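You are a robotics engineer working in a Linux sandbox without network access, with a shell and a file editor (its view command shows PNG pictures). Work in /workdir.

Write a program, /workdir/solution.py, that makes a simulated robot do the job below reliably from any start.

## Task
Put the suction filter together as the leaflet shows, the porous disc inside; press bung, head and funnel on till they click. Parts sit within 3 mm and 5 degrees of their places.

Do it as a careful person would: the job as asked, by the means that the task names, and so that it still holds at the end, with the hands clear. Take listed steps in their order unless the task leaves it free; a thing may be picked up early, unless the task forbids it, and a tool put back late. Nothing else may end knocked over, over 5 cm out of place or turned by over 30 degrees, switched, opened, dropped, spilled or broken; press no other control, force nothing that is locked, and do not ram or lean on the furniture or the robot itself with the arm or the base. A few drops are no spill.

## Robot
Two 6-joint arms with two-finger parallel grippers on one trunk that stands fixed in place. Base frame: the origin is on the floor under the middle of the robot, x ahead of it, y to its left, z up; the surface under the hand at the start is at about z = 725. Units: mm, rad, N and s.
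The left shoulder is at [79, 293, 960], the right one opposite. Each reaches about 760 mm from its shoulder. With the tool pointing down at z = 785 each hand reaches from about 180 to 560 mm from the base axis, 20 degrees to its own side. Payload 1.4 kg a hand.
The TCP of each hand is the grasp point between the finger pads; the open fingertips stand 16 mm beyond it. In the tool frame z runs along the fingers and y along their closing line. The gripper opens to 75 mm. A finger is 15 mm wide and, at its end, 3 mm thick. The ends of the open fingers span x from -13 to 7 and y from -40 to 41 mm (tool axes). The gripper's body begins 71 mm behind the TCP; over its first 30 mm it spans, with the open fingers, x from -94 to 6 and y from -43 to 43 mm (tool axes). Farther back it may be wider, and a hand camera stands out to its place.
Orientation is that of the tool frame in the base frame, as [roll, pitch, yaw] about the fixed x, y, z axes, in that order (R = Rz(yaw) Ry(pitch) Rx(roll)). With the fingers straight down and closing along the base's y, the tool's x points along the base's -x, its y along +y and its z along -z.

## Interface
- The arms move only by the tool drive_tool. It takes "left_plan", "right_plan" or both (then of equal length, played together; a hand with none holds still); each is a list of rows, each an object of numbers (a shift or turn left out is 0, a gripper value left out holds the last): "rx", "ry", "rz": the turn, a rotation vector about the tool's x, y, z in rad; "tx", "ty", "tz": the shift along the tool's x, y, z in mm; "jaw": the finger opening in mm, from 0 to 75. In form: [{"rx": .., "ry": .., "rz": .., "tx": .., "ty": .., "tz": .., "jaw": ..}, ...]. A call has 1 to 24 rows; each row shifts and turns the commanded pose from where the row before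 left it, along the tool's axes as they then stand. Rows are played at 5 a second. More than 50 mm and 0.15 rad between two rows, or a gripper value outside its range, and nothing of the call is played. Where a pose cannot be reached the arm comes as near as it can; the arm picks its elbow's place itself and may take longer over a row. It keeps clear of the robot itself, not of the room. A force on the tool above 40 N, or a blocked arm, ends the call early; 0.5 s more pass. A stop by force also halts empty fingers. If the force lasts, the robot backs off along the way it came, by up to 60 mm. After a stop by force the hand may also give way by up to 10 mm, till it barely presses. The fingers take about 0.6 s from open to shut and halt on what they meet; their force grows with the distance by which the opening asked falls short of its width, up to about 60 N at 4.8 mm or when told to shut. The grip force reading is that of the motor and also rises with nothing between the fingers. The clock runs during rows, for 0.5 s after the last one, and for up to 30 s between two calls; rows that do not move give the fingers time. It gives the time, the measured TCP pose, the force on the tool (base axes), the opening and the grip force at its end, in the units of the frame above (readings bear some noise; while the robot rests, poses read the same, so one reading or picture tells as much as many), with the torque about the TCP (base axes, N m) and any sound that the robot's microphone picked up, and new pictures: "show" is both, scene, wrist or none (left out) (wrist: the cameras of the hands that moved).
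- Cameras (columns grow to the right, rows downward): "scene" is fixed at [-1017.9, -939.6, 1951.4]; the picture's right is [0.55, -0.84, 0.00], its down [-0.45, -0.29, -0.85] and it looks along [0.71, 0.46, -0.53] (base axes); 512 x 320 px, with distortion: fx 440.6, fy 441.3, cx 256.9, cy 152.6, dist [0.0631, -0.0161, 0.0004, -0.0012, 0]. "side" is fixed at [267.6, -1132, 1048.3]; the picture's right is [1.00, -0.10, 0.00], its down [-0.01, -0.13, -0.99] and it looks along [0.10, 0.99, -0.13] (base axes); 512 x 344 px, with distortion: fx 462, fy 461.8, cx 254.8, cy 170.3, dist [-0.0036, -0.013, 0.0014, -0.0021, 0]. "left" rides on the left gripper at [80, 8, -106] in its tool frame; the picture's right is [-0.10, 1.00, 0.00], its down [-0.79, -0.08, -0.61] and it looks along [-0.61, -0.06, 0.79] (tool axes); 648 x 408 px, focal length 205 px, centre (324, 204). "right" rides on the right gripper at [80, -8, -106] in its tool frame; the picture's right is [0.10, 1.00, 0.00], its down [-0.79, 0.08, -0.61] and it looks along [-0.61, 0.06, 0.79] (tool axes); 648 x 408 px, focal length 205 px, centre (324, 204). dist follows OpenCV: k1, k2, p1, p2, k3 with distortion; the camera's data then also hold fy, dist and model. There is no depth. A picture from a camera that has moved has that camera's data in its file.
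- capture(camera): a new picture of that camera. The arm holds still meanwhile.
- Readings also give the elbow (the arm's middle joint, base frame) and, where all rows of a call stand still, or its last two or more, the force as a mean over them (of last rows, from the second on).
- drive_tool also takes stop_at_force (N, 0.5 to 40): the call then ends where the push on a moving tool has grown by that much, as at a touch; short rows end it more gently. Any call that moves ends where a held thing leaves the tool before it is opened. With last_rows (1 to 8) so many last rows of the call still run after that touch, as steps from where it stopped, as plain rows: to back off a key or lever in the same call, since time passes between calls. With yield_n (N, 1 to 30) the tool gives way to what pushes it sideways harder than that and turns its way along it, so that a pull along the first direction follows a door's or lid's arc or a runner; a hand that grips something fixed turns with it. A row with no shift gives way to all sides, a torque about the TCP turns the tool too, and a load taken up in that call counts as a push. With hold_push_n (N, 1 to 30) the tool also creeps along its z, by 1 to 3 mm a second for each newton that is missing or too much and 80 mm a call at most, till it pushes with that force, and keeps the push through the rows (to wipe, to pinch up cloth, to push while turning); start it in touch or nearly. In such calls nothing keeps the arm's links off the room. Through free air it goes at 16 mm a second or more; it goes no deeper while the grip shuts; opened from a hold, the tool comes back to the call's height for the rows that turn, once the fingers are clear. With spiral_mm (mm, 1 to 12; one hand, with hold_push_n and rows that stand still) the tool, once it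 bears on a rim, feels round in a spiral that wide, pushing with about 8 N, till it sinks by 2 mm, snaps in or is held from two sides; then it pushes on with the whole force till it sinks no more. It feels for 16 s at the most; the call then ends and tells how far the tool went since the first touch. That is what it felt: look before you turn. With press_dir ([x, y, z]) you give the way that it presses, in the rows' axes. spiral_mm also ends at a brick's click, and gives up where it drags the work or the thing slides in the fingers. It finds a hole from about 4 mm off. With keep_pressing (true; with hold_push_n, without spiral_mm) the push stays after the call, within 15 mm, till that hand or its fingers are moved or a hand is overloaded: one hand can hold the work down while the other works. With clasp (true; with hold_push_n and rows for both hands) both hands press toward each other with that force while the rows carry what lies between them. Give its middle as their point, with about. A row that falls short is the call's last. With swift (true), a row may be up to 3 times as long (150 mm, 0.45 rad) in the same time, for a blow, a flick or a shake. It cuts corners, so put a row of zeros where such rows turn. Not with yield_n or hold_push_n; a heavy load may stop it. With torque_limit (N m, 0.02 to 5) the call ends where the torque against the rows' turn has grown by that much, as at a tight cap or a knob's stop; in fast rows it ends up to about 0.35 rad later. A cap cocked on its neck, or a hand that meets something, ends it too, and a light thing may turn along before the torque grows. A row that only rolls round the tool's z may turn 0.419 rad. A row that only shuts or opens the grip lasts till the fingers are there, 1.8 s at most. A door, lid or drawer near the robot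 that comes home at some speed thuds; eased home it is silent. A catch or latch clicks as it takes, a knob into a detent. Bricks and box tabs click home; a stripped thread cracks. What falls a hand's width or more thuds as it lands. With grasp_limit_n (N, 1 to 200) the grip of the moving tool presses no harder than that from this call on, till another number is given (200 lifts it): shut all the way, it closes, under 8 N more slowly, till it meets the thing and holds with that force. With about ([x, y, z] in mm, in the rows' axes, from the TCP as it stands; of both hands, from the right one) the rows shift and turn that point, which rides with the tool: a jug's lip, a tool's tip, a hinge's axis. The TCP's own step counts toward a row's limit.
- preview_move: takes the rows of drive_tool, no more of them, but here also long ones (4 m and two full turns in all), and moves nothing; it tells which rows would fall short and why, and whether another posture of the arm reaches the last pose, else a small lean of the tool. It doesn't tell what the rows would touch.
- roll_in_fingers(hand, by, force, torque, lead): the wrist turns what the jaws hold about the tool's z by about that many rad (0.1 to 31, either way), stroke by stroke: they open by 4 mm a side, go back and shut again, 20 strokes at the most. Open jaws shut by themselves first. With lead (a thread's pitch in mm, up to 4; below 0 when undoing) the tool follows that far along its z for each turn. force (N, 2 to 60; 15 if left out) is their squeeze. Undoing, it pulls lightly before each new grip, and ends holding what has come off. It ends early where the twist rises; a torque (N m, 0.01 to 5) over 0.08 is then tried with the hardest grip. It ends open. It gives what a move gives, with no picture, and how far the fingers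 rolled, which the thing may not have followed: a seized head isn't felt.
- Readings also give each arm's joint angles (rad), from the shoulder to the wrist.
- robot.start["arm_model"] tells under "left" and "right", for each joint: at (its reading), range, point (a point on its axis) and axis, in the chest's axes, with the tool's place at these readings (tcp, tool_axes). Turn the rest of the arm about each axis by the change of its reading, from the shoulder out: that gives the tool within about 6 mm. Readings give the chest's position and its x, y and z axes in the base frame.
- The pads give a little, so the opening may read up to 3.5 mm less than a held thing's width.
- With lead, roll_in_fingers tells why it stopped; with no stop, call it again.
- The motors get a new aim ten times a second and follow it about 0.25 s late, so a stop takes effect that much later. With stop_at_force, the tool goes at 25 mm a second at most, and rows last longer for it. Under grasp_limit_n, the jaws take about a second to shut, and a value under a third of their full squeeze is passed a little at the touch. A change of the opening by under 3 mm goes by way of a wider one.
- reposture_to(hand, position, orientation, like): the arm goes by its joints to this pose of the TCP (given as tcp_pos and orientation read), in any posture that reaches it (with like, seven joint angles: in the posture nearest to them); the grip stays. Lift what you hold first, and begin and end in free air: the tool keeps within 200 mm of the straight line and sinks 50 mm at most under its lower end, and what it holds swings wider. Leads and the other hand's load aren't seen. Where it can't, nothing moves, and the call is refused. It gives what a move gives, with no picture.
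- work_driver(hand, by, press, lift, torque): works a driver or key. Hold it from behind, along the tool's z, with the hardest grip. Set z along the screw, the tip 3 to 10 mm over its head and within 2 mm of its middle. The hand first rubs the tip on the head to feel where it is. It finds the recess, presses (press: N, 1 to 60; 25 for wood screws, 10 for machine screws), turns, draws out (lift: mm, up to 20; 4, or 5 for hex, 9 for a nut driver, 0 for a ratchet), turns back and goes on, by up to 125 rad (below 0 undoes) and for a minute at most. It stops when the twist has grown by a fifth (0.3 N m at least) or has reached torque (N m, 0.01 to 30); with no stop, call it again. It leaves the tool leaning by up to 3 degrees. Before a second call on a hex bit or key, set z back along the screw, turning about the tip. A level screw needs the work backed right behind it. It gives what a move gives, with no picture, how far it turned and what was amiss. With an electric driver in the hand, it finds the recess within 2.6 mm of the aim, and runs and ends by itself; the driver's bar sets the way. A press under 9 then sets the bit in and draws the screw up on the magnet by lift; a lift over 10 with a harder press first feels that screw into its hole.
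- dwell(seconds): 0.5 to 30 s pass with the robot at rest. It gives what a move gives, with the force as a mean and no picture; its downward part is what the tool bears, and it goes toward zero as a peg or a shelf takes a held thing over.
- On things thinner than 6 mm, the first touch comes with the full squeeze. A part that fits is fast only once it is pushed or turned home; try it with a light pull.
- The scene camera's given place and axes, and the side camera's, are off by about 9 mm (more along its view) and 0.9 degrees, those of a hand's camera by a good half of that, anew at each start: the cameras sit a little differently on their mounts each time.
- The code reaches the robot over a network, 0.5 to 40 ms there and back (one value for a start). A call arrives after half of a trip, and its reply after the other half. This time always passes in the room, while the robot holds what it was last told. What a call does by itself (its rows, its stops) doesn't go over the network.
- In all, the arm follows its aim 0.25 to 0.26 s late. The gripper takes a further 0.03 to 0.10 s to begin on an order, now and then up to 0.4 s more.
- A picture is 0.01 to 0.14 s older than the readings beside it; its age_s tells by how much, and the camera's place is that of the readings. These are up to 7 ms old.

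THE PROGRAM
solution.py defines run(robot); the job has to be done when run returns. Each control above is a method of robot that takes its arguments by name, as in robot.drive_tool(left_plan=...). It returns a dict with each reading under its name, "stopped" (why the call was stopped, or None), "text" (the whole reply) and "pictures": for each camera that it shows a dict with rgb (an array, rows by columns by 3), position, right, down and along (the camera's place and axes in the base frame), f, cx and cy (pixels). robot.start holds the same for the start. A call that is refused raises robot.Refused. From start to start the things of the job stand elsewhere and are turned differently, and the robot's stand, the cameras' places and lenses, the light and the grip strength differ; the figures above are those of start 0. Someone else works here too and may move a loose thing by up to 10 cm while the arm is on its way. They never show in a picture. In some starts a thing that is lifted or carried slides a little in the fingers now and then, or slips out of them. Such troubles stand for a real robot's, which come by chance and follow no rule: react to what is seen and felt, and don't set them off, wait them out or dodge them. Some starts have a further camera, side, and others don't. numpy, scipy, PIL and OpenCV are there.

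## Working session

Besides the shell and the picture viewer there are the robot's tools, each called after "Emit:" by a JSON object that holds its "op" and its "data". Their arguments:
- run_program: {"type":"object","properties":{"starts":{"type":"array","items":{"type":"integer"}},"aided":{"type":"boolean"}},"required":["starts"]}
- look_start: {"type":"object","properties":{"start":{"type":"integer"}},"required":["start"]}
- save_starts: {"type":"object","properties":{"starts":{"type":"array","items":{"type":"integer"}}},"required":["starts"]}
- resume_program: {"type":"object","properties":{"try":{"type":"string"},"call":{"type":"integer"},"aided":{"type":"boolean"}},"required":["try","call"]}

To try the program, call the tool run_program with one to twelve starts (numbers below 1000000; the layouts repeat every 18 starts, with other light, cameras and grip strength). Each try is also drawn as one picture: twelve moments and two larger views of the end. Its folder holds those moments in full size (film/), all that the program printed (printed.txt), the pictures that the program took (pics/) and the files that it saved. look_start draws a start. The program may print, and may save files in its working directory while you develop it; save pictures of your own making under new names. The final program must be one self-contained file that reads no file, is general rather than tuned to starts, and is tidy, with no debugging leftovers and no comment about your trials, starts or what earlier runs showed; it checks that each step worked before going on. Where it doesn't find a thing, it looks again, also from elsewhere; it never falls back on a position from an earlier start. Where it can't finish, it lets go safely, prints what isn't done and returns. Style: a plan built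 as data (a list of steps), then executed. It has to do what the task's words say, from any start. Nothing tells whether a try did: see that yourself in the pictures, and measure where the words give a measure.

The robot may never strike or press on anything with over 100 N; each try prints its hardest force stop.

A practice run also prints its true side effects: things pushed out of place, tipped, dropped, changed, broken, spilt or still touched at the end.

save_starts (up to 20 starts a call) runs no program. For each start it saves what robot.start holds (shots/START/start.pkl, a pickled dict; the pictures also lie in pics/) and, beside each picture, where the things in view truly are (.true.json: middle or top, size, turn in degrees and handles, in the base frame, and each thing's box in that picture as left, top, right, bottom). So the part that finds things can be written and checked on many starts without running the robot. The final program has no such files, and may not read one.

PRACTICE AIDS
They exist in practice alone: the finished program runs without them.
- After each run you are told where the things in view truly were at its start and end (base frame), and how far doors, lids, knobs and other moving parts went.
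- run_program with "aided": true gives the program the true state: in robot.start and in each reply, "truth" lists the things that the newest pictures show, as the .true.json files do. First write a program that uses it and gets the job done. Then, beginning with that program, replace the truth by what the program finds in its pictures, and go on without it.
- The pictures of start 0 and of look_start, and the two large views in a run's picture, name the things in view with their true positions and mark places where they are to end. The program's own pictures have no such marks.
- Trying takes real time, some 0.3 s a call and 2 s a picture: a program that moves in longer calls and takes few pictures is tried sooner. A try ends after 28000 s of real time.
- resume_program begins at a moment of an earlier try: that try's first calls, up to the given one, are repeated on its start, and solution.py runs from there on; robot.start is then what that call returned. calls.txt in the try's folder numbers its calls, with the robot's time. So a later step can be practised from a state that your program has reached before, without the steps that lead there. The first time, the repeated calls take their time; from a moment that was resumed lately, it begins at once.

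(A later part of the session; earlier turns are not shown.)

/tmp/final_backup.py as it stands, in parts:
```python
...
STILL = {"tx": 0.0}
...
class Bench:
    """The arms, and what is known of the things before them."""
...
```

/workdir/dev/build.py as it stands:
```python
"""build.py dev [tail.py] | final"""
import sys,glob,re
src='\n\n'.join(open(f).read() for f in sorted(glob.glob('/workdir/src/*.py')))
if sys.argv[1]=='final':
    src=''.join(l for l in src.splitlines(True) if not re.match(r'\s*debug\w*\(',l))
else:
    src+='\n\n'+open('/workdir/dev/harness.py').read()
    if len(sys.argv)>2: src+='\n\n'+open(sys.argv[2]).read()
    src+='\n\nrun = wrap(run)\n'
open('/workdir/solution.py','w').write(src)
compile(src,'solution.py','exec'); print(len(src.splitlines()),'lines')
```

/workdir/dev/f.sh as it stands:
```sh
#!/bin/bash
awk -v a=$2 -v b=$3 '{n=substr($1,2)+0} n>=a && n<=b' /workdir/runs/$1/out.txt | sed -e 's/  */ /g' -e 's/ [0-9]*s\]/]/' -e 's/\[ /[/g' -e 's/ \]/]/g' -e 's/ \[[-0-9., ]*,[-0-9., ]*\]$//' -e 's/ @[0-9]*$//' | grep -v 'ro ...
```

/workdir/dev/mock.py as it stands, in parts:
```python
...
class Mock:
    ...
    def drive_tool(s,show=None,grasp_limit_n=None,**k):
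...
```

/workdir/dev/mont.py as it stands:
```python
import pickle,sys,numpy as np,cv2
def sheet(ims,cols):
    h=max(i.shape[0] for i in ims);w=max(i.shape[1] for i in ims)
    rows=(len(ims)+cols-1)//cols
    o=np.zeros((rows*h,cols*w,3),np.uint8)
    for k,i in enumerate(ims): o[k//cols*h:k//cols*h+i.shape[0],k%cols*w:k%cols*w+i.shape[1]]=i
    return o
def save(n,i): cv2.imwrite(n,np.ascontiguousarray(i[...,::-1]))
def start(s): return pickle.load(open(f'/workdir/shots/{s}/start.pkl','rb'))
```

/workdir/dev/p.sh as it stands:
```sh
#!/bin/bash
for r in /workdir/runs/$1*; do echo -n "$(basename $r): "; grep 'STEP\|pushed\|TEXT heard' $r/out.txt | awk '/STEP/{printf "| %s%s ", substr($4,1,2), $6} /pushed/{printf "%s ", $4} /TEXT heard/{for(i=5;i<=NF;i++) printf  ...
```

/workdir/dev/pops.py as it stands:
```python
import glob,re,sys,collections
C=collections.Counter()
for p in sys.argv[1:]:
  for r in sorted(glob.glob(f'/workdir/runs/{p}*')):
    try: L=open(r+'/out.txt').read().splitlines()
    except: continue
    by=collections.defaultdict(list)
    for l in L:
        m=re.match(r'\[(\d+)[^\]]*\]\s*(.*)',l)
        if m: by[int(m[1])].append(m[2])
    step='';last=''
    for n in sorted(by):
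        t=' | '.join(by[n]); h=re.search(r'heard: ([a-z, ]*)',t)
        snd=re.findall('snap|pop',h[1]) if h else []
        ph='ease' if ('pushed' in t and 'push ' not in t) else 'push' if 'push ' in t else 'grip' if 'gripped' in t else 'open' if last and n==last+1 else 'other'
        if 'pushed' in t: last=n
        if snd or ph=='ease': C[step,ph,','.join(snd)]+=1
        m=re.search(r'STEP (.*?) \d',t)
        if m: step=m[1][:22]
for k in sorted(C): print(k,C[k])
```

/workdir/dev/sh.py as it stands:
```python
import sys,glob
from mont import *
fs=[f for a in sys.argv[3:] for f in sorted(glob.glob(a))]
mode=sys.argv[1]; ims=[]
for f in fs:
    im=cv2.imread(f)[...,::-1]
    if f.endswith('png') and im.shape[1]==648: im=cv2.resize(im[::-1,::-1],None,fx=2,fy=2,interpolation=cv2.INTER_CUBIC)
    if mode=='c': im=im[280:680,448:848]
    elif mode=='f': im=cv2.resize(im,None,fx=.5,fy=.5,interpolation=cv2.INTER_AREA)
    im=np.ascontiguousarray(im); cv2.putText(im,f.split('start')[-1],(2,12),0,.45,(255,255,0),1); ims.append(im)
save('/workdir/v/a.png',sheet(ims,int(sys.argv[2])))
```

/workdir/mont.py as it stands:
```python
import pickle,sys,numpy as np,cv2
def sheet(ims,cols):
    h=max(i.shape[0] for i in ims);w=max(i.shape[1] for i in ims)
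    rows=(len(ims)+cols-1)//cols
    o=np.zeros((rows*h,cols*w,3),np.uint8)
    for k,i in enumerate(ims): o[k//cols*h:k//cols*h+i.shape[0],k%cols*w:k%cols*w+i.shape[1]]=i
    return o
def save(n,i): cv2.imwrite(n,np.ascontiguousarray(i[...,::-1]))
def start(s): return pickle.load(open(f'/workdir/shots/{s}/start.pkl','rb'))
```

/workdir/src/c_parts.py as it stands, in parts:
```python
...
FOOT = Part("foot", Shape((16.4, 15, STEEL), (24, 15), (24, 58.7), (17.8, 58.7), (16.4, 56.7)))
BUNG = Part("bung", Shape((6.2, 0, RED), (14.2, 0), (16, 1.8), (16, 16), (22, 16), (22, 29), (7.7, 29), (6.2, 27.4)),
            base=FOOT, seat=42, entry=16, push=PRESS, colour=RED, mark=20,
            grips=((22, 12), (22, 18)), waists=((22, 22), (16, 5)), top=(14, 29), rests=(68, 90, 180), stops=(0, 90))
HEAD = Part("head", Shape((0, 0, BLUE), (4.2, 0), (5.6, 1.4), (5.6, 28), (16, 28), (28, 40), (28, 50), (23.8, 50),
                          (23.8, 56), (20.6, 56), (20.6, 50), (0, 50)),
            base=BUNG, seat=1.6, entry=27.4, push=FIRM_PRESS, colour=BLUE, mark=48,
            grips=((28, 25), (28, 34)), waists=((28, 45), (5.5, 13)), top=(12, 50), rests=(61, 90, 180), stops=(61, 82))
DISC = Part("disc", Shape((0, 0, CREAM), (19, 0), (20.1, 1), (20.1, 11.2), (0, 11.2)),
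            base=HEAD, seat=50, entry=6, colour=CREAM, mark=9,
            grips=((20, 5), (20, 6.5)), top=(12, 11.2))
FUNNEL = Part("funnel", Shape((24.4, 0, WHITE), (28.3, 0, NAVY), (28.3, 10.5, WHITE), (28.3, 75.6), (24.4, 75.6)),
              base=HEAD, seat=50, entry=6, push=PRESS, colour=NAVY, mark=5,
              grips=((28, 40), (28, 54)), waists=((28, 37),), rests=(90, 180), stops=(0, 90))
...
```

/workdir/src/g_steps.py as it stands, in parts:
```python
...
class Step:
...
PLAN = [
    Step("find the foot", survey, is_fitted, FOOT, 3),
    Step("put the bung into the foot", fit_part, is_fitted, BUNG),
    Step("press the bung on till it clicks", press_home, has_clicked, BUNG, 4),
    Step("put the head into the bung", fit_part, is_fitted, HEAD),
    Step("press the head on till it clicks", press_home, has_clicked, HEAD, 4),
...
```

Emit:
{"op": "run_program", "data": {"starts": [8198,8100,8216,8118,8301,8302,8303,8304,8305,8309,8314,8315]}}

```text
start 8198: the program ran to its end; ended at 434 s after 253 calls; force stops 0; side effects: none; picture: runs/043_start8198/film.png
truly, at the start (base frame, mm): porous disc middle [311.0, -16.0, 738.0], turned 105.0 degrees; funnel lid middle [441.0, -204.0, 747.0], turned -141.0 degrees; rubber bung middle [299.0, 127.0, 743.0], turned 156.0 degrees; filter head middle [284.0, -199.0, 753.0], turned -158.0 degrees; filter funnel middle [450.0, 330.0, 762.0], turned -64.0 degrees; suction foot middle [457.0, 40.0, 762.0], turned -90.0 degrees; filter set board middle [430.0, 40.0, 743.0], turned -90.0 degrees; suction filter leaflet middle [721.0, 107.0, 858.0], turned -100.0 degrees
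truly, at the end (base frame, mm): porous disc middle [455.0, 40.0, 833.0], turned -146.0 degrees; funnel lid middle [456.0, 41.0, 908.0], turned -114.0 degrees; rubber bung middle [455.0, 40.0, 790.0], turned -162.0 degrees; filter head middle [456.0, 40.0, 805.0], turned 171.0 degrees; filter funnel middle [456.0, 40.0, 865.0], turned -95.0 degrees; folded teal t-shirt middle [424.0, -519.0, 754.0], turned -89.0 degrees; folded teal t-shirt middle [441.0, -514.0, 734.0], turned -91.0 degrees
The suction filter is put together.

start 8100: the program ran to its end; ended at 433 s after 264 calls; force stops 0; side effects: none; picture: runs/043_start8100/film.png
truly, at the start (base frame, mm): porous disc middle [286.0, -27.0, 731.0], turned 170.0 degrees; funnel lid middle [364.0, -186.0, 747.0], turned 78.0 degrees; rubber bung middle [484.0, 229.0, 747.0], turned -126.0 degrees; filter head middle [535.0, -143.0, 761.0], turned 152.0 degrees; filter funnel middle [299.0, 176.0, 768.0], turned 101.0 degrees; folded teal t-shirt middle [424.0, -519.0, 754.0], turned -89.0 degrees; suction foot middle [457.0, 40.0, 762.0], turned -90.0 degrees; filter set board middle [430.0, 40.0, 743.0], turned -90.0 degrees; folded teal t-shirt middle [441.0, -514.0, 734.0], turned -91.0 degrees
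truly, at the end (base frame, mm): funnel lid middle [455.0, 40.0, 908.0], turned 102.0 degrees; rubber bung middle [455.0, 40.0, 790.0], turned -147.0 degrees; filter head middle [455.0, 40.0, 805.0], turned -168.0 degrees; filter funnel middle [455.0, 40.0, 864.0], turned 151.0 degrees; folded teal t-shirt middle [424.0, -519.0, 754.0], turned -89.0 degrees; folded teal t-shirt middle [441.0, -514.0, 734.0], turned -91.0 degrees
truly, parts that move: brown sample box left lid wing turns from 90 (shut) to 0 (open) degrees: 0 at the start, 0 to 0 on the way, 0 at the end; brown sample box left back ear turns from 90 (shut) to 0 (open) degrees: 0 at the start, 0 to 0 on the way, 0 at the end
The lid is no longer where it was.
Could not put the lid on the funnel this time: something has been moved.
The suction filter is put together.

start 8216: the program ran to its end; ended at 433 s after 256 calls; force stops 0; side effects: none; picture: runs/043_start8216/film.png
truly, at the start (base frame, mm): porous disc middle [311.0, -17.0, 738.0], turned 105.0 degrees; funnel lid middle [441.0, -204.0, 747.0], turned -141.0 degrees; rubber bung middle [299.0, 127.0, 743.0], turned 156.0 degrees; filter head middle [284.0, -199.0, 753.0], turned -158.0 degrees; filter funnel middle [450.0, 329.0, 762.0], turned -64.0 degrees; suction foot middle [457.0, 40.0, 762.0], turned -90.0 degrees; filter set board middle [430.0, 40.0, 743.0], turned -90.0 degrees; suction filter leaflet middle [721.0, 106.0, 858.0], turned -100.0 degrees; folded teal t-shirt middle [424.0, -519.0, 754.0], turned -89.0 degrees
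truly, at the end (base frame, mm): porous disc middle [456.0, 41.0, 832.0], turned -146.0 degrees; funnel lid middle [456.0, 41.0, 908.0], turned -112.0 degrees; rubber bung middle [455.0, 40.0, 790.0], turned -162.0 degrees; filter head middle [456.0, 40.0, 804.0], turned -178.0 degrees; filter funnel middle [456.0, 41.0, 864.0], turned -95.0 degrees; folded teal t-shirt middle [424.0, -519.0, 754.0], turned -89.0 degrees; folded teal t-shirt middle [441.0, -514.0, 734.0], turned -91.0 degrees
The suction filter is put together.

start 8118: the program ran to its end; ended at 405 s after 248 calls; force stops 0; side effects: none; picture: runs/043_start8118/film.png
truly, at the start (base frame, mm): porous disc middle [286.0, -27.0, 731.0], turned 170.0 degrees; funnel lid middle [364.0, -186.0, 747.0], turned 78.0 degrees; rubber bung middle [484.0, 229.0, 747.0], turned -126.0 degrees; filter head middle [535.0, -143.0, 761.0], turned 152.0 degrees; filter funnel middle [299.0, 176.0, 768.0], turned 101.0 degrees; suction foot middle [457.0, 40.0, 762.0], turned -90.0 degrees; filter set board middle [430.0, 40.0, 743.0], turned -90.0 degrees; suction filter leaflet middle [729.0, -31.0, 858.0], turned -93.0 degrees
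truly, at the end (base frame, mm): funnel lid middle [456.0, 40.0, 907.0], turned 68.0 degrees; rubber bung middle [455.0, 40.0, 790.0], turned -136.0 degrees; filter head middle [456.0, 40.0, 804.0], turned -168.0 degrees; filter funnel middle [456.0, 40.0, 864.0], turned 151.0 degrees; folded teal t-shirt middle [424.0, -519.0, 754.0], turned -89.0 degrees; folded teal t-shirt middle [441.0, -514.0, 734.0], turned -91.0 degrees
truly, parts that move: brown sample box left lid wing turns from 90 (shut) to 0 (open) degrees: 0 at the start, 0 to 0 on the way, 0 at the end
The bung is no longer where it was.
Could not put the bung into the foot this time: something has been moved.
The suction filter is put together.

start 8301: the program ran to its end; ended at 441 s after 263 calls; force stops 0; side effects: none; picture: runs/043_start8301/film.png
truly, at the start (base frame, mm): porous disc middle [233.0, 133.0, 731.0], turned 70.0 degrees; funnel lid middle [315.0, -282.0, 747.0], turned 150.0 degrees; rubber bung middle [400.0, 55.0, 747.0], turned 158.0 degrees; filter head middle [455.0, -230.0, 761.0], turned -164.0 degrees; filter funnel middle [226.0, -75.0, 762.0], turned 8.0 degrees; suction foot middle [407.0, -60.0, 762.0], turned -90.0 degrees; filter set board middle [380.0, -60.0, 743.0], turned -90.0 degrees; suction filter leaflet middle [658.0, -128.0, 858.0], turned -87.0 degrees; folded teal t-shirt middle [374.0, -619.0, 754.0], turned -89.0 degrees
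truly, at the end (base frame, mm): porous disc middle [405.0, -60.0, 832.0], turned -59.0 degrees; funnel lid middle [405.0, -60.0, 908.0], turned 140.0 degrees; rubber bung middle [405.0, -60.0, 790.0], turned 139.0 degrees; filter head middle [405.0, -60.0, 804.0], turned -74.0 degrees; filter funnel middle [405.0, -60.0, 864.0], turned 177.0 degrees; folded teal t-shirt middle [374.0, -619.0, 754.0], turned -89.0 degrees; folded teal t-shirt middle [391.0, -614.0, 734.0], turned -91.0 degrees; suction foot middle [407.0, -60.0, 762.0], turned -90.0 degrees; filter set board middle [380.0, -60.0, 743.0], turned -90.0 degrees
The funnel is no longer where it was.
Could not lay the disc into the head this time: something has been moved.
The suction filter is put together.

start 8302: the program ran to its end; ended at 471 s after 277 calls; force stops 0; side effects: none; picture: runs/043_start8302/film.png
truly, at the start (base frame, mm): porous disc middle [479.0, 214.0, 739.0], turned -143.0 degrees; funnel lid middle [249.0, 118.0, 744.0], turned -87.0 degrees; rubber bung middle [276.0, 4.0, 747.0], turned -167.0 degrees; filter head middle [429.0, -197.0, 761.0], turned 31.0 degrees; filter funnel middle [364.0, 260.0, 767.0], turned -132.0 degrees; suction foot middle [407.0, -10.0, 762.0], turned -90.0 degrees; filter set board middle [380.0, -10.0, 743.0], turned -90.0 degrees; suction filter leaflet middle [655.0, -74.0, 858.0], turned -80.0 degrees
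truly, at the end (base frame, mm): porous disc middle [405.0, -9.0, 833.0], turned 178.0 degrees; funnel lid middle [405.0, -10.0, 908.0], turned 153.0 degrees; rubber bung middle [405.0, -10.0, 790.0], turned 164.0 degrees; filter head middle [405.0, -9.0, 805.0], turned 51.0 degrees; filter funnel middle [406.0, -9.0, 864.0], turned 159.0 degrees; folded teal t-shirt middle [374.0, -569.0, 754.0], turned -89.0 degrees; folded teal t-shirt middle [391.0, -564.0, 734.0], turned -91.0 degrees
The head is no longer where it was.
Could not put the head into the bung this time: something has been moved.
The suction filter is put together.

start 8303: the program ran to its end; ended at 487 s after 297 calls; force stops 0; side effects: none; picture: runs/043_start8303/film.png
truly, at the start (base frame, mm): porous disc middle [406.0, 99.0, 739.0], turned 175.0 degrees; funnel lid middle [387.0, -61.0, 747.0], turned 180.0 degrees; rubber bung middle [623.0, 268.0, 744.0], turned -80.0 degrees; filter head middle [551.0, -162.0, 761.0], turned 34.0 degrees; filter funnel middle [412.0, 250.0, 770.0], turned -13.0 degrees; filter set board middle [480.0, 40.0, 743.0], turned -90.0 degrees; suction foot middle [507.0, 40.0, 762.0], turned -90.0 degrees
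truly, at the end (base frame, mm): porous disc middle [506.0, 41.0, 832.0], turned -175.0 degrees; funnel lid middle [506.0, 41.0, 908.0], turned -158.0 degrees; rubber bung middle [505.0, 40.0, 790.0], turned -122.0 degrees; filter head middle [506.0, 40.0, 804.0], turned 25.0 degrees; filter funnel middle [506.0, 41.0, 864.0], turned -34.0 degrees; folded teal t-shirt middle [474.0, -519.0, 754.0], turned -89.0 degrees; folded teal t-shirt middle [491.0, -514.0, 734.0], turned -91.0 degrees
The lid is no longer where it was.
Could not put the lid on the funnel this time: something has been moved.
The suction filter is put together.

start 8304: the program ran to its end; ended at 397 s after 243 calls; force stops 0; side effects: none; picture: runs/043_start8304/film.png
truly, at the start (base frame, mm): porous disc middle [473.0, 53.0, 739.0], turned -68.0 degrees; funnel lid middle [392.0, -204.0, 747.0], turned 121.0 degrees; rubber bung middle [510.0, 159.0, 747.0], turned 134.0 degrees; filter head middle [402.0, -84.0, 761.0], turned -141.0 degrees; filter funnel middle [314.0, 87.0, 762.0], turned 153.0 degrees; filter set board middle [480.0, -60.0, 743.0], turned -90.0 degrees; suction foot middle [507.0, -60.0, 762.0], turned -90.0 degrees; suction filter leaflet middle [732.0, -63.0, 858.0], turned -92.0 degrees
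truly, at the end (base frame, mm): porous disc middle [506.0, -60.0, 832.0], turned -69.0 degrees; funnel lid middle [506.0, -60.0, 907.0], turned 131.0 degrees; rubber bung middle [505.0, -60.0, 790.0], turned 104.0 degrees; filter head middle [506.0, -60.0, 804.0], turned -142.0 degrees; filter funnel middle [506.0, -60.0, 864.0], turned 123.0 degrees; folded teal t-shirt middle [474.0, -619.0, 754.0], turned -89.0 degrees; folded teal t-shirt middle [491.0, -614.0, 734.0], turned -91.0 degrees
The suction filter is put together.

start 8305: the program ran to its end; ended at 459 s after 279 calls; force stops 0; side effects: none; picture: runs/043_start8305/film.png
truly, at the start (base frame, mm): porous disc middle [340.0, 194.0, 739.0], turned -103.0 degrees; funnel lid middle [301.0, 49.0, 744.0], turned -63.0 degrees; rubber bung middle [574.0, 196.0, 744.0], turned 126.0 degrees; filter head middle [352.0, -203.0, 761.0], turned 9.0 degrees; filter funnel middle [357.0, 314.0, 767.0], turned -33.0 degrees; suction foot middle [457.0, 40.0, 762.0], turned -90.0 degrees; filter set board middle [430.0, 40.0, 743.0], turned -90.0 degrees; suction filter leaflet middle [737.0, 46.0, 858.0], turned -98.0 degrees
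truly, at the end (base frame, mm): porous disc middle [456.0, 40.0, 832.0], turned -93.0 degrees; funnel lid middle [455.0, 40.0, 907.0], turned -12.0 degrees; rubber bung middle [455.0, 40.0, 790.0], turned 168.0 degrees; filter head middle [456.0, 40.0, 804.0], turned 7.0 degrees; filter funnel middle [456.0, 40.0, 864.0], turned -102.0 degrees; folded teal t-shirt middle [424.0, -519.0, 754.0], turned -89.0 degrees; folded teal t-shirt middle [441.0, -514.0, 734.0], turned -91.0 degrees
The suction filter is put together.

start 8309: the program ran to its end; ended at 544 s after 320 calls; force stops 0; side effects: none; picture: runs/043_start8309/film.png
truly, at the start (base frame, mm): porous disc middle [510.0, 181.0, 735.0], turned 88.0 degrees; funnel lid middle [420.0, -181.0, 747.0], turned 93.0 degrees; rubber bung middle [241.0, 83.0, 744.0], turned -87.0 degrees; filter head middle [283.0, -19.0, 761.0], turned 51.0 degrees; filter funnel middle [327.0, 225.0, 770.0], turned 117.0 degrees; suction foot middle [407.0, 40.0, 762.0], turned -90.0 degrees; filter set board middle [380.0, 40.0, 743.0], turned -90.0 degrees; suction filter leaflet middle [689.0, 62.0, 858.0], turned -88.0 degrees
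truly, at the end (base frame, mm): porous disc middle [406.0, 40.0, 833.0], turned 49.0 degrees; funnel lid middle [406.0, 41.0, 908.0], turned 92.0 degrees; rubber bung middle [405.0, 40.0, 790.0], turned 83.0 degrees; filter head middle [405.0, 40.0, 805.0], turned 81.0 degrees; filter funnel middle [406.0, 41.0, 864.0], turned 127.0 degrees; folded teal t-shirt middle [374.0, -519.0, 754.0], turned -89.0 degrees; folded teal t-shirt middle [391.0, -514.0, 734.0], turned -91.0 degrees; suction foot middle [407.0, 40.0, 762.0], turned -90.0 degrees
The lid is no longer where it was.
Could not put the lid on the funnel this time: something has been moved.
The suction filter is put together.

start 8314: the program ran to its end; ended at 548 s after 324 calls; force stops 0; side effects: none; picture: runs/043_start8314/film.png
truly, at the start (base frame, mm): porous disc middle [396.0, 94.0, 735.0], turned 117.0 degrees; funnel lid middle [389.0, -87.0, 739.0], turned -175.0 degrees; rubber bung middle [464.0, -86.0, 747.0], turned 9.0 degrees; filter head middle [377.0, -304.0, 753.0], turned 161.0 degrees; filter funnel middle [560.0, 134.0, 770.0], turned 47.0 degrees; filter set board middle [530.0, -60.0, 743.0], turned -90.0 degrees; suction foot middle [557.0, -60.0, 762.0], turned -90.0 degrees
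truly, at the end (base frame, mm): porous disc middle [555.0, -60.0, 832.0], turned 126.0 degrees; funnel lid middle [556.0, -60.0, 907.0], turned -165.0 degrees; rubber bung middle [555.0, -60.0, 790.0], turned 18.0 degrees; filter head middle [556.0, -60.0, 804.0], turned -26.0 degrees; filter funnel middle [556.0, -60.0, 864.0], turned 27.0 degrees; folded teal t-shirt middle [524.0, -619.0, 754.0], turned -89.0 degrees; folded teal t-shirt middle [541.0, -614.0, 734.0], turned -91.0 degrees
The head is no longer where it was.
Could not put the head into the bung this time: something has been moved.
The suction filter is put together.

start 8315: the program ran to its end; ended at 533 s after 303 calls; force stops 0; side effects: none; picture: runs/043_start8315/film.png
truly, at the start (base frame, mm): porous disc middle [517.0, -17.0, 731.0], turned -144.0 degrees; funnel lid middle [376.0, -270.0, 745.0], turned 96.0 degrees; rubber bung middle [229.0, 96.0, 746.0], turned -100.0 degrees; filter head middle [255.0, -74.0, 753.0], turned -134.0 degrees; filter funnel middle [450.0, 181.0, 770.0], turned 78.0 degrees; suction foot middle [407.0, -10.0, 762.0], turned -90.0 degrees; filter set board middle [380.0, -10.0, 743.0], turned -90.0 degrees; suction filter leaflet middle [651.0, 28.0, 858.0], turned -91.0 degrees
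truly, at the end (base frame, mm): porous disc middle [405.0, -10.0, 832.0], turned -125.0 degrees; funnel lid middle [404.0, -9.0, 907.0], turned 174.0 degrees; rubber bung middle [405.0, -10.0, 790.0], turned -10.0 degrees; filter head middle [405.0, -10.0, 804.0], turned 177.0 degrees; filter funnel middle [405.0, -9.0, 864.0], turned 57.0 degrees; folded teal t-shirt middle [374.0, -569.0, 754.0], turned -89.0 degrees; folded teal t-shirt middle [391.0, -564.0, 734.0], turned -91.0 degrees
truly, parts that move: brown sample box left lid wing turns from 90 (shut) to 0 (open) degrees: 0 at the start, 0 to 0 on the way, 0 at the end; brown sample box left side turns from 90 (shut) to 0 (open) degrees: 0 at the start, 0 to 0 on the way, 0 at the end; brown sample box left front ear turns from 90 (shut) to 0 (open) degrees: 0 at the start, 0 to 0 on the way, 0 at the end; brown sample box left back ear turns from 90 (shut) to 0 (open) degrees: 0 at the start, 0 to 0 on the way, 0 at the end
The suction filter is put together.
```

```bash
cd /workdir && dev/p.sh 043 | cut -c1-260; python dev/pops.py 043; cat dev/x_lean.py; sed -n 246,250p runs/042_start8198/calls.txt; sed -n 210,214p runs/042_start8100/calls.txt
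```

```text
043_start8100: | pubung 5.6 | prbung S -0.0 | puhead S -0.1 | ladisc 1.0 | pufunnel S -0.4 | pulid | pulid 1.1  
043_start8118: | pubung | pubung 4.1 | prbung S 0.1 | puhead S -0.3 | ladisc 1.4 | pufunnel S -0.3 | pulid 0.2  
043_start8198: | pubung 5.6 | prbung S 1.7 | puhead S 0.9 | ladisc 3.3 | pufunnel S 1.4 | pulid 1.4  
043_start8216: | pubung 5.2 | prbung S 1.2 | puhead S -1.0 | ladisc 3.7 | pufunnel S 0.7 | pulid 1.8  
043_start8301: | pubung 4.5 | prbung S 0.3 | puhead S 0.7 | ladisc | ladisc 3.5 | pufunnel SP S 0.1 | pulid 0.2  
043_start8302: | pubung 4.9 | prbung S 0.8 | puhead T | puhead S 0.5 | ladisc 5.0 4.0 | pufunnel S 0.1 | pulid 0.3  
043_start8303: | pubung 0.3 | pubung 2.8 | prbung S -0.0 | puhead S -0.0 | ladisc 2.4 | pufunnel SP S 0.2 | pulid | pulid 1.6  
043_start8304: | pubung 6.0 | prbung S 0.1 | puhead S -0.7 | ladisc P S 2.8 | pufunnel SP S -1.3 | pulid 1.7  
043_start8305: | pubung 0.6 | pubung 3.4 | prbung S 1.7 | puhead S -0.6 | ladisc 0.6 | pufunnel SP S P -0.5 S | pulid 1.0  
043_start8309: | pubung 0.7 | pubung 3.5 | prbung S -0.1 | puhead S 1.3 | ladisc P 1.6 | prhead S 0.5 | pufunnel S 0.2 | pulid | pulid 1.3  
043_start8314: | pubung 3.2 | prbung S 0.3 | puhead T | puhead -1.0 | puhead S -1.3 | ladisc 1.6 | pufunnel SP S P -1.8 S | pulid 0.7  
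043_start8315: | pubung -0.7 | pubung 1.8 | prbung S 0.3 | puhead S -0.8 | ladisc 1.0 | pufunnel S -0.6 | pulid 1.2  
('lay the disc into the ', 'ease', '') 7
('lay the disc into the ', 'push', 'pop') 2
('lay the disc into the ', 'push', 'snap') 1
('press the bung on till', 'ease', '') 9
('press the bung on till', 'push', 'snap') 12
('press the head on till', 'ease', '') 1
('press the head on till', 'push', 'snap') 1
('put the bung into the ', 'ease', '') 16
('put the funnel on the ', 'ease', '') 7
('put the funnel on the ', 'ease', 'pop') 2
('put the funnel on the ', 'open', 'snap') 2
('put the funnel on the ', 'push', 'snap') 12
('put the funnel on the ', 'push', 'snap,pop') 5
('put the head into the ', 'ease', '') 13
('put the head into the ', 'push', 'snap') 12
_survey = survey
def survey2(bench, foot):
    _survey(bench, foot)
    bench.sounds[:] = ['snap'] * 3
    for p in (BUNG, HEAD, DISC, FUNNEL, LID):
        bench.poses[p] = p.place
    bench.fitted += [BUNG, HEAD, DISC, FUNNEL]
    sits_right(bench, LID, bench.look_at(LID.shape.middle(LID.place)))
    bench.fitted.append(LID)
PLAN[0] = Step("find the foot", survey2, is_fitted, FOOT, 3)
_init=Bench.__init__
def _seeded(self,robot):
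    robot.start=dict(robot.start,**robot.drive_tool(left_plan=[STILL]*2,right_plan=[STILL]*2,show='wrist'))
    _init(self,robot); self.sounds+=['snap']*SEED
Bench.__init__=_seeded
SEED=1
246 425.5 s drive_tool
247 427.6 s drive_tool
248 428.5 s drive_tool
249 428.8 s preview_move
250 429.9 s drive_tool
210 340.9 s drive_tool
211 343.1 s drive_tool
212 344.0 s drive_tool
213 344.3 s preview_move
214 345.4 s drive_tool
```

```bash
cd /workdir && cat > dev/x_fun.py <<'EOF'
_survey = survey
def survey2(bench, foot):
    _survey(bench, foot)
    bench.sounds[:] = ['snap'] * 2
    for p in (BUNG, HEAD, DISC, FUNNEL):
        bench.poses[p] = p.place
    bench.fitted += [BUNG, HEAD, DISC, FUNNEL]
PLAN[0] = Step("find the foot", survey2, is_fitted, FOOT, 3)
_init=Bench.__init__
def _seeded(self,robot):
    robot.start=dict(robot.start,**robot.drive_tool(left_plan=[STILL]*2,right_plan=[STILL]*2,show='wrist'))
    _init(self,robot)
Bench.__init__=_seeded
EOF
python dev/build.py dev dev/x_fun.py
```

```text
1841 lines
```

Emit:
{"op": "resume_program", "data": {"try": "042_start8198", "call": 248}}

```text
start 8198: the program ran to its end; ended at 562 s after 84 calls; force stops 0; side effects: none; picture: runs/044_start8198/film.png
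truly, at the start (base frame, mm): porous disc middle [311.0, -16.0, 738.0], turned 105.0 degrees; funnel lid middle [441.0, -204.0, 747.0], turned -141.0 degrees; rubber bung middle [299.0, 127.0, 743.0], turned 156.0 degrees; filter head middle [284.0, -199.0, 753.0], turned -158.0 degrees; filter funnel middle [450.0, 330.0, 762.0], turned -64.0 degrees; suction foot middle [457.0, 40.0, 762.0], turned -90.0 degrees; filter set board middle [430.0, 40.0, 743.0], turned -90.0 degrees; suction filter leaflet middle [721.0, 107.0, 858.0], turned -100.0 degrees
truly, at the end (base frame, mm): porous disc middle [457.0, 52.0, 836.0], turned -144.0 degrees; funnel lid middle [441.0, -204.0, 747.0], turned -141.0 degrees; rubber bung middle [455.0, 42.0, 794.0], turned -162.0 degrees; filter head middle [456.0, 45.0, 809.0], turned -174.0 degrees; filter funnel middle [531.0, 217.0, 760.0], turned 154.0 degrees; folded teal t-shirt middle [424.0, -519.0, 754.0], turned -89.0 degrees; folded teal t-shirt middle [441.0, -514.0, 734.0], turned -91.0 degrees
Could not press the funnel on till it clicks this time: the funnel has not clicked.
Could not press the funnel on till it clicks this time: the funnel has not clicked.
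Could not press the funnel on till it clicks this time: the funnel has not clicked.
Could not press the funnel on till it clicks this time: the funnel has not clicked.
Not done: press the funnel on till it clicks; put the lid on the funnel; press the filter straight.
```

Emit:
{"op": "resume_program", "data": {"try": "042_start8100", "call": 212}}

```text
start 8100: the program ran to its end; ended at 610 s after 165 calls; force stops 0; side effects: none; picture: runs/045_start8100/film.png
truly, at the start (base frame, mm): porous disc middle [286.0, -27.0, 731.0], turned 170.0 degrees; funnel lid middle [364.0, -186.0, 747.0], turned 78.0 degrees; rubber bung middle [484.0, 229.0, 747.0], turned -126.0 degrees; filter head middle [535.0, -143.0, 761.0], turned 152.0 degrees; filter funnel middle [299.0, 176.0, 768.0], turned 101.0 degrees; folded teal t-shirt middle [424.0, -519.0, 754.0], turned -89.0 degrees; suction foot middle [457.0, 40.0, 762.0], turned -90.0 degrees; filter set board middle [430.0, 40.0, 743.0], turned -90.0 degrees; folded teal t-shirt middle [441.0, -514.0, 734.0], turned -91.0 degrees
truly, at the end (base frame, mm): funnel lid middle [460.0, 38.0, 908.0], turned 69.0 degrees; rubber bung middle [455.0, 40.0, 790.0], turned -149.0 degrees; filter head middle [456.0, 40.0, 805.0], turned -170.0 degrees; filter funnel middle [458.0, 39.0, 864.0], turned 139.0 degrees; folded teal t-shirt middle [424.0, -519.0, 754.0], turned -89.0 degrees; folded teal t-shirt middle [441.0, -514.0, 734.0], turned -91.0 degrees
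truly, parts that move: brown sample box left lid wing turns from 90 (shut) to 0 (open) degrees: 0 at the start, 0 to 0 on the way, 0 at the end; brown sample box left back ear turns from 90 (shut) to 0 (open) degrees: 0 at the start, 0 to 0 on the way, 0 at the end
Could not press the funnel on till it clicks this time: the funnel has not clicked.
Not done: press the filter straight.
```

```bash
cd /workdir && dev/f.sh 044_start8198 20 60 | cut -c1-170 | grep -v 'check'; ls runs/044_start8198/*.jpg | head -20
```

```text
[25] left True [0.05 0. -0.03 0.02 0.08 -0.18]
[25] left True [-0.02 -0.01 0.01 0.13 -0.08 -0.05]
[25] left True [-0.02 -0.03 0.02 -0.13 -0. 0.24]
[25] right True [0.02 0.02 -0.02 -0.12 -0.14 -0.02]
[25] right True [0.02 -0.06 0.03 0.23 0.36 0.05]
[25] right True [-0.04 0.03 -0.01 -0.07 -0.22 -0.05]
[25] STEP press the funnel on till it clicks 1
[32] base funnel [26.54 0.16 139.74] tilt 0.0 [0. -0.] 
[33] miss [2.51 -1.35 -2.62] [0. 0. 0.] [-1.55 0.63 0.29]
[34] miss [-1.5 -0.25 -1.43] [1.76 -0.94 -1.84] [-1.7 0.81 0.45]
[35] miss [-0.59 -0.25 -0.02] [0.71 -1.12 -2.83] [0.11 0. 1.38]
[36] base funnel [26.19 1.21 140.] tilt 0.0 [0. -0.] 
[37] miss [1.15 -0.43 2.16] [0.71 -1.12 -2.83] [1.9 -1.1 0.65]
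[38] miss [-2.35 0.7 -1.09] [1.52 -1.42 -1.32] [-0.26 0.37 1.1]
[39] miss [2.79 -0.76 3.28] [-0.13 -0.93 -2.09] [3.61 -1.99 0.62]
[40] miss [-2.66 1.23 -2.7] [1.82 -1.46 0.21] [-0.12 -0.11 0.66]
[41] gripped 0.0 56.6 23.7 [-0.09 0.03 0.43]
[43] PRINT Could not press the funnel on till it clicks this time: the funnel has not clicked.
[43] STEP press the funnel on till it clicks 2
[46] base funnel [25.61 1.72 139.98] tilt 0.0 [0. 0.] 
[47] miss [1.08 -1.54 -0.13] [0. 0. 0.] [-1.48 1.12 -0.67]
[48] miss [0.65 -0. -1.55] [0.76 -1.08 -0.09] [1.51 -0.62 0.95]
[49] miss [0.23 -0.2 -1.56] [1.21 -1.08 -1.18] [0.64 -0.25 1.62]
[50] base funnel [26.49 1.48 140.22] tilt 0.0 [0. 0.] 
[51] miss [-0.29 -0.74 -1.64] [1.21 -1.08 -1.18] [-1.17 0.63 0.5]
[52] miss [-0.4 0.38 -0.45] [1.01 -1.59 -2.33] [-0.4 -0.03 1.36]
[53] gripped 0.0 56.6 34.6 [-1.47 0.93 0.24]
[55] PRINT Could not press the funnel on till it clicks this time: the funnel has not clicked.
[55] STEP press the funnel on till it clicks 3
[58] base funnel [25.83 1.46 140.38] tilt 0.0 [0. 0.] 
[59] miss [2. -1.53 2.33] [0. 0. 0.] [4.01 -2.54 0.42]
[60] miss [-3.07 1.17 -3.66] [1.4 -1.07 1.63] [1.15 -0.67 0.8]
runs/044_start8198/d032_base.jpg
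runs/044_start8198/d036_base.jpg
runs/044_start8198/d046_base.jpg
runs/044_start8198/d050_base.jpg
runs/044_start8198/d058_base.jpg
runs/044_start8198/d063_base.jpg
runs/044_start8198/d073_base.jpg
runs/044_start8198/d076_base.jpg
```

```bash
cd /workdir && dev/f.sh 045_start8100 20 170 | cut -c1-150 | grep -v 'check\|miss\|route\|held\|refit'
```

```text
[25] left True [0.02 0. -0.01 0.14 -0. -0.17]
[25] left True [-0.01 0.01 0.02 -0.04 -0.02 -0.06]
[25] left True [-0. -0.03 -0.01 -0.1 -0.01 0.26]
[25] right True [-0. 0.02 -0.01 -0.02 -0.14 -0.04]
[25] right True [0.03 -0.04 -0.01 0.14 0.24 0.08]
[25] right True [-0.03 0.01 0. -0.1 -0.13 -0.03]
[25] STEP press the funnel on till it clicks 1
[32] base funnel [25.34 0.11 139.6] tilt 0.0 [0. -0.] 
[35] base funnel [24.55 0.57 139.3] tilt 0.0 [-0. 0.] 
[40] gripped 5.4 56.6 49.6 [-1.3 -0.34 1.]
[42] PRINT Could not press the funnel on till it clicks this time: the funnel has not clicked.
[42] STEP press the funnel on till it clicks 2
[45] base funnel [27.86 1.51 138.69] tilt 0.0 [-0. 0.] 
[50] base funnel [27.87 1.05 138.69] tilt 0.0 [0. 0.] 
[52] gripped 54.6 56.6 45.5 [-0.67 0.69 0.31]
[53] push 1.8 [-0.84 0.43 0.56] [-1.15 0.97 0.88]
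[54] TEXT heard: snap, snap
[54] pushed -1.1 eased [-0.92 0.64 -1.31] [0.54 -0.39 1.97] 4
[56] STEP put the lid on the funnel 1
[56] detected lid 0.89
[56] found lid [-66.47 -226.03 22.21] tilt 1.9 [-0.66 -1.78] 
[56] move lid 1 lean 35.0 grasp 13 costs 2.3 5.6 7.9 direct [8.05 7.88]
[73] gripped 17.1 17.4 22.8 [-0.5 -0.12 1.36]
[78] base funnel [25.89 2.22 139.72] tilt 0.0 [-0. 0.] 
[83] base funnel [26.42 1.76 139.26] tilt 0.0 [-0. -0.] 
[87] base funnel [26.33 2.16 139.1] tilt 0.0 [-0. -0.] 
[89] push 8.0 [1.09 -0.21 9.19] [0.97 0.54 4.06]
[90] push 6.5 [1.03 -0.93 7.66] [0.66 1.01 1.08]
[91] push 5.0 [1.34 -0.15 6.03] [-3.41 -1.79 -0.53]
[92] push 3.5 [1.14 0.06 5.63] [-2.17 -1.3 0.02]
[93] push 2.0 [0.95 -0.05 2.81] [-1.06 -0.55 0.38]
[95] push -1.0 [1.73 0.72 1.06] [0.12 -0.04 1.98]
[95] pushed 1.1 eased [1.73 0.72 1.06] [0.12 -0.04 1.98] 4
[98] base funnel [26.01 1.56 139.35] tilt 0.0 [-0. 0.] 
[98] placed 1.14 [0.94 0.53 0.42] lid [26.95 2.09 182.87] tilt 1.4 [0.65 1.24] 
[98] STEP press the filter straight 1
[104] base lid [26.81 1.97 182.7] tilt 0.0 [0. 0.] 
[109] base lid [27.09 2.13 182.78] tilt 0.0 [0. 0.] 
[114] push 2.8 [-0.47 0.3 3.2] [1.2 -1.24 1.26]
[115] push 1.3 [-0.96 0.4 1.71] [2.13 -1.49 0.98]
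[116] push -0.2 [-1.06 -0.93 1.02] [2.05 -1.06 2.73]
[117] push -1.7 [0.14 -0.61 0.39] [2.43 -1.28 4.31]
[118] push -3.2 [0.25 -0.5 -0.1] [-2.44 1.68 2.8]
[119] TEXT heard: pop
[119] push -4.7 [2.22 -1.7 -0.23] [0.88 -0.75 6.52]
[120] TEXT heard: snap
[120] push -6.7 [1.93 -1.39 -0.73] [-2.54 0.85 5.48]
[121] TEXT heard: pop
[121] push -8.7 [1.43 -2.42 -1.4] [-0.33 -0.16 9.57]
[122] push -10.7 [1.33 -2.01 -1.82] [-2.17 0.7 10.51]
[123] TEXT heard: snap
[123] push -12.7 [1.34 -2.01 -2.16] [-3.12 1.59 11.07]
[124] TEXT heard: pop
[124] push -14.7 [1.24 -2.11 -2.64] [-0.56 -0.36 15.64]
[125] push -16.7 [1.16 -1.59 -3.17] [-1.04 -0.33 18.6]
[126] push -18.7 [0.77 -1.29 -4.36] [-1.71 0.46 21.06]
[127] TEXT heard: snap
[127] pushed -1.7 eased [1.72 -1.28 1.64] [-3.76 1.97 -1.] 4
[132] base lid [27.96 -0.64 182.84] tilt 0.0 [0. -0.] 
[132] STEP press the filter straight 2
[136] base lid [27.95 -1.65 182.55] tilt 0.0 [0. -0.] 
[141] base lid [28.45 -1.37 182.61] tilt 0.0 [0. -0.] 
[146] push 2.6 [0.72 -0.72 4.39] [-1.66 0.92 0.4]
[147] push 1.1 [-0.47 -0.13 2.46] [0.03 -0.05 1.1]
[148] push -0.4 [-0.76 -0.33 0.76] [0.84 -0.17 1.1]
[149] TEXT heard: pop
[149] push -1.9 [1.31 -1. 0.07] [1.59 -1.1 5.65]
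[150] push -3.9 [1.39 -0.69 -0.76] [-1. 0.18 6.49]
[151] push -5.9 [1. -0.39 -0.88] [0.59 -0.68 7.9]
[152] TEXT heard: snap
[152] push -7.9 [0.59 -0.79 -1.32] [-2.16 1.18 7.74]
[153] TEXT heard: pop
[153] push -9.9 [0.8 -0.37 -1.81] [-0.01 0.14 11.41]
[154] push -11.9 [0.9 -0.07 -2.11] [-2.53 1.04 11.91]
[155] push -13.9 [0.98 -1.18 -2.72] [-1.32 0.51 15.81]
[156] push -15.9 [1.17 -0.87 -3.19] [-2.02 1.07 16.91]
[157] push -17.9 [1.36 -0.65 -3.51] [-1.05 0.68 19.43]
[158] TEXT heard: snap
[158] pushed -1.2 eased [1.97 -1.8 0.09] [1.02 -1.04 5.37] 4
[163] base lid [29.19 -2. 183.05] tilt 0.0 [0. -0.] 
[163] STEP take the hands away 1
[165] PRINT Not done: press the filter straight.
[165] cpu 13.935306956
```

```bash
cd /workdir && python dev/sh.py f 2 'runs/044_start8198/d032_base.jpg' 'runs/044_start8198/d036_base.jpg' 'runs/045_start8100/d032_base.jpg' 'runs/045_start8100/d035_base.jpg'; grep -n 'TEXT\|heard' runs/044_start8198/out.txt runs/045_start8100/out.txt | head; dev/f.sh 045_start8100 25 54 | cut -c1-150 | grep -v check
```

```text
runs/044_start8198/out.txt:3:[7 437s] TEXT heard: pop
runs/045_start8100/out.txt:3:[7 353s] TEXT heard: pop
runs/045_start8100/out.txt:40:[54 425s] TEXT heard: snap, snap
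runs/045_start8100/out.txt:134:[119 539s] TEXT heard: pop
runs/045_start8100/out.txt:136:[120 540s] TEXT heard: snap
runs/045_start8100/out.txt:138:[121 542s] TEXT heard: pop
runs/045_start8100/out.txt:141:[123 545s] TEXT heard: snap
runs/045_start8100/out.txt:143:[124 547s] TEXT heard: pop
runs/045_start8100/out.txt:147:[127 552s] TEXT heard: snap
runs/045_start8100/out.txt:166:[149 586s] TEXT heard: pop
[25] left True [0.02 0. -0.01 0.14 -0. -0.17]
[25] left True [-0.01 0.01 0.02 -0.04 -0.02 -0.06]
[25] left True [-0. -0.03 -0.01 -0.1 -0.01 0.26]
[25] right True [-0. 0.02 -0.01 -0.02 -0.14 -0.04]
[25] right True [0.03 -0.04 -0.01 0.14 0.24 0.08]
[25] right True [-0.03 0.01 0. -0.1 -0.13 -0.03]
[25] STEP press the funnel on till it clicks 1
[32] base funnel [25.34 0.11 139.6] tilt 0.0 [0. -0.] 
[33] miss [2.25 -0.8 -1.9] [0. 0. 0.] [0.07 0.45 1.17]
[34] miss [-0.06 -0.08 -1.21] [1.58 -0.56 -1.33] [0.31 -0.16 1.22]
[35] base funnel [24.55 0.57 139.3] tilt 0.0 [-0. 0.] 
[36] miss [2. -1.26 1.14] [1.58 -0.56 -1.33] [1.87 -1.08 0.64]
[37] miss [-1.99 1.3 -1.81] [2.98 -1.44 -0.53] [-1.42 1.39 0.56]
[38] miss [0.58 -0.97 2.34] [1.58 -0.54 -1.79] [1.32 -0.83 1.04]
[39] miss [-1.29 1.4 -0.91] [1.98 -1.21 -0.16] [0.16 0.05 0.44]
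[40] gripped 5.4 56.6 49.6 [-1.3 -0.34 1.]
[42] PRINT Could not press the funnel on till it clicks this time: the funnel has not clicked.
[42] STEP press the funnel on till it clicks 2
[45] base funnel [27.86 1.51 138.69] tilt 0.0 [-0. 0.] 
[46] miss [3.82 0.52 -0.76] [0. 0. 0.] [-0.38 -0.14 1.01]
[47] miss [1.01 0.13 0.43] [2.67 0.36 -0.53] [-2.23 1.37 -0.25]
[48] miss [-0.83 1.46 -0.69] [3.38 0.45 -0.24] [-0.38 0.37 0.7]
[49] miss [0.95 -1.01 3.05] [2.8 1.47 -0.72] [1.46 -1.36 0.43]
[50] base funnel [27.87 1.05 138.69] tilt 0.0 [0. 0.] 
[51] miss [-0.15 -0.31 0.74] [2.8 1.47 -0.72] [-0.41 -0.02 1.36]
[52] gripped 54.6 56.6 45.5 [-0.67 0.69 0.31]
[53] push 1.8 [-0.84 0.43 0.56] [-1.15 0.97 0.88]
[54] TEXT heard: snap, snap
[54] pushed -1.1 eased [-0.92 0.64 -1.31] [0.54 -0.39 1.97] 4
```

View /workdir/v/a.png

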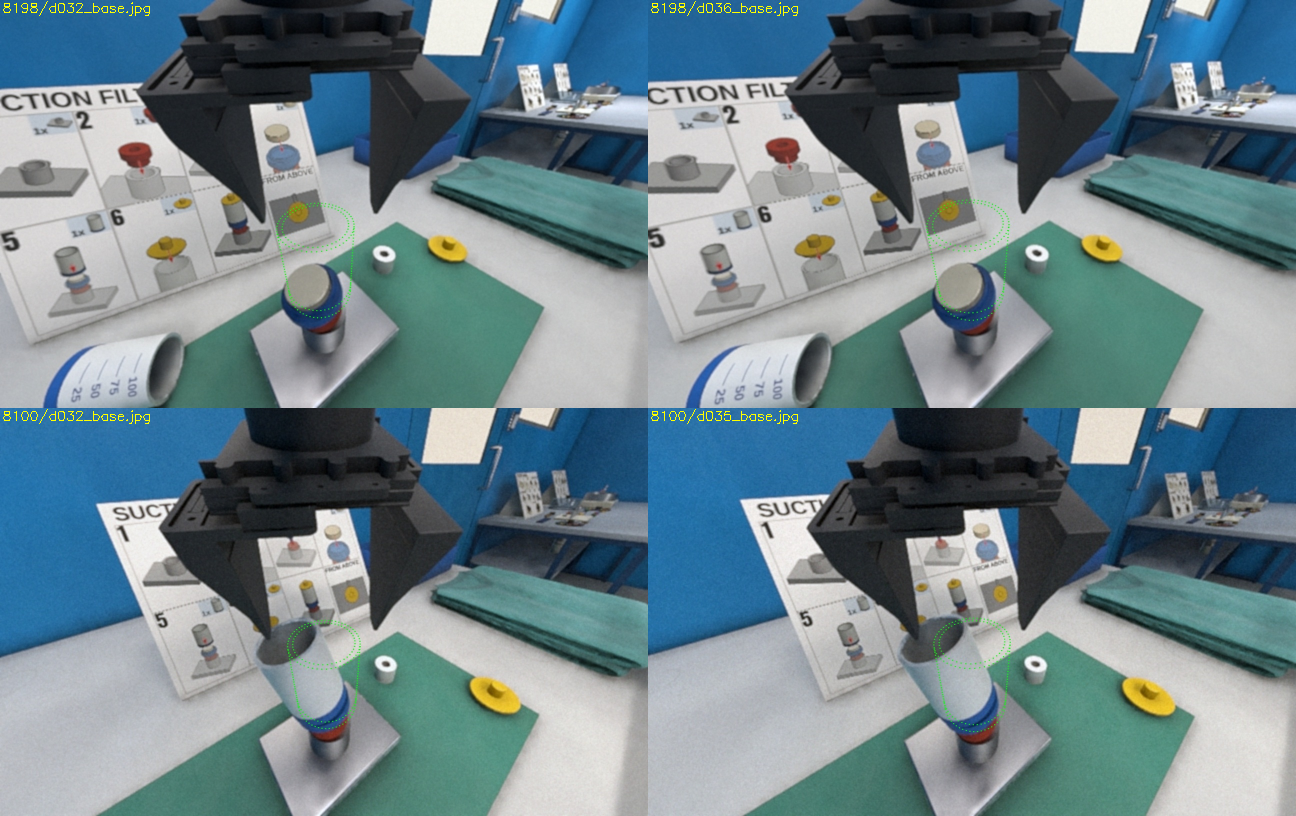

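```bash
cd /workdir && cp -r src /tmp/src_043 && cat dev/harness.py | head -120; sed -n 1,30p src/a_geometry.py
```

```text
import sys, pickle, time, traceback, builtins
np.set_printoptions(suppress=True, linewidth=220, precision=2)
BUDGET = 800
SETBACKS = 10
LOG = {'f': None, 'n': 0, 't': 0, 'rec': None, 'pic': 0}
def debug(*a):
    builtins.print(f"[{LOG['n']} {LOG['t']:.0f}s]", *a, file=LOG['f'] or sys.stdout, flush=True)
def print(*a):
    builtins.print(*a)
    if LOG['f']: debug('PRINT', *a)
    LOG['bad'] = LOG.get('bad', 0) + str(a[0]).startswith('Could not')
    if LOG['bad'] > SETBACKS: raise RuntimeError('setbacks')
def debug_draw(tag, v, items):
    im = cv2.resize(np.clip(v.rgb, 0, 255).astype(np.uint8), None, fx=2, fy=2, interpolation=cv2.INTER_CUBIC)
    for k, (sh, p) in enumerate(items):
        o = Outline(v, sh, p, [x for j, x in enumerate(items) if j != k])
        for q in o.pixels * 2 + .5: cv2.circle(im, tuple((q * 16).round().astype(int)), 10, [(0, 255, 0), (255, 0, 255), (0, 255, 255)][min(k, 2)], -1, cv2.LINE_AA, 4)
    cv2.imwrite(f"d{LOG['n']:03d}_{tag}.jpg", np.ascontiguousarray(im[::-1, ::-1, ::-1]))
TN = {'bung': 'rubber bung', 'head': 'filter head', 'disc': 'porous disc', 'funnel': 'filter funnel', 'lid': 'funnel lid', 'foot': 'suction foot'}
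def debug_truth(tag, part, pose):
    T = LOG['rec'].truth if LOG['rec'] else {}
    s = ''
    if TN[part.name] in T and 'filter set board' in T:
        b = T['filter set board']['centre']; t = T[TN[part.name]]
        s = f"true {np.array(t['centre']) - [b[0], b[1], 725]} tilt {t.get('tilt')} @{t['n']}"
    debug(tag, part.name, part.shape.middle(pose), 'tilt', round(float(angle_between(axis_of(pose), UP) / DEG), 1), axis_of(pose)[:2] / DEG, s)
class Rec:
    def __init__(s, robot):
        s.r = robot; s.start = robot.start; s.Refused = robot.Refused; s.f = open('log.pkl', 'wb'); s.truth = {}; s.put('start', {}, s.start)
    def put(s, n, k, r):
        pickle.dump((n, k, r), s.f); s.f.flush(); LOG['t'] = r.get('time', LOG['t'])
        for t in r.get('truth') or []: s.truth[t['name']] = dict(t, n=LOG['n'])
        if r.get('stopped'): debug('STOPPED', r['stopped'])
        for l in r['text'].split('\n'):
            if any(w in l for w in ('heard', 'sound', 'click', 'thud', 'microphone', 'out of reach', 'fall short')): debug('TEXT', l[:300])
    def __getattr__(s, n):
        def f(**k):
            if LOG['n'] > BUDGET: raise RuntimeError('call budget')
            r = getattr(s.r, n)(**k); LOG['n'] += 1; s.put(n, k, r); return r
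        return f
def wrap(f):
    def g(robot):
        LOG['f'] = open('out.txt', 'w'); LOG['rec'] = Rec(robot); t = time.process_time(); LOG['bad'] = 0
        try: f(LOG['rec'])
        except Exception as e:
            debug(traceback.format_exc()); builtins.print('ABORT', repr(e))
        finally: debug('cpu', time.process_time() - t)
    return g
"""Puts the suction filter together: bung, head, disc, funnel and lid, one on top of the other.

The arms' readings are some degrees off, so each hand calibrates itself as it goes: its camera against
its own fingers, its joints against the outline of the green board. All places are kept in the board's
frame: origin on the table under its middle, x away from the robot, z up; units are mm, rad and N.
The parts are solids of revolution and are found by fitting their contours to the hand cameras' pictures.
"""
import re
from copy import copy
from dataclasses import dataclass
from typing import Callable

import cv2
import numpy as np
from scipy.spatial.transform import Rotation

cv2.setNumThreads(1)

TABLE_Z = 725.0
BOARD_HALF = np.array([115.0, 250.0])
BOARD_TOP = 8.0
FOOT_AT = np.array([25.0, 0.0, BOARD_TOP])
FOOT_HALF = np.array([50.0, 70.0])
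FOOT_TOP = 22.0
UP = np.array([0.0, 0.0, 1.0])
DEG = np.pi / 180


class Setback(Exception):
    """An attempt went wrong in a way that a fresh look and another attempt may mend."""
```

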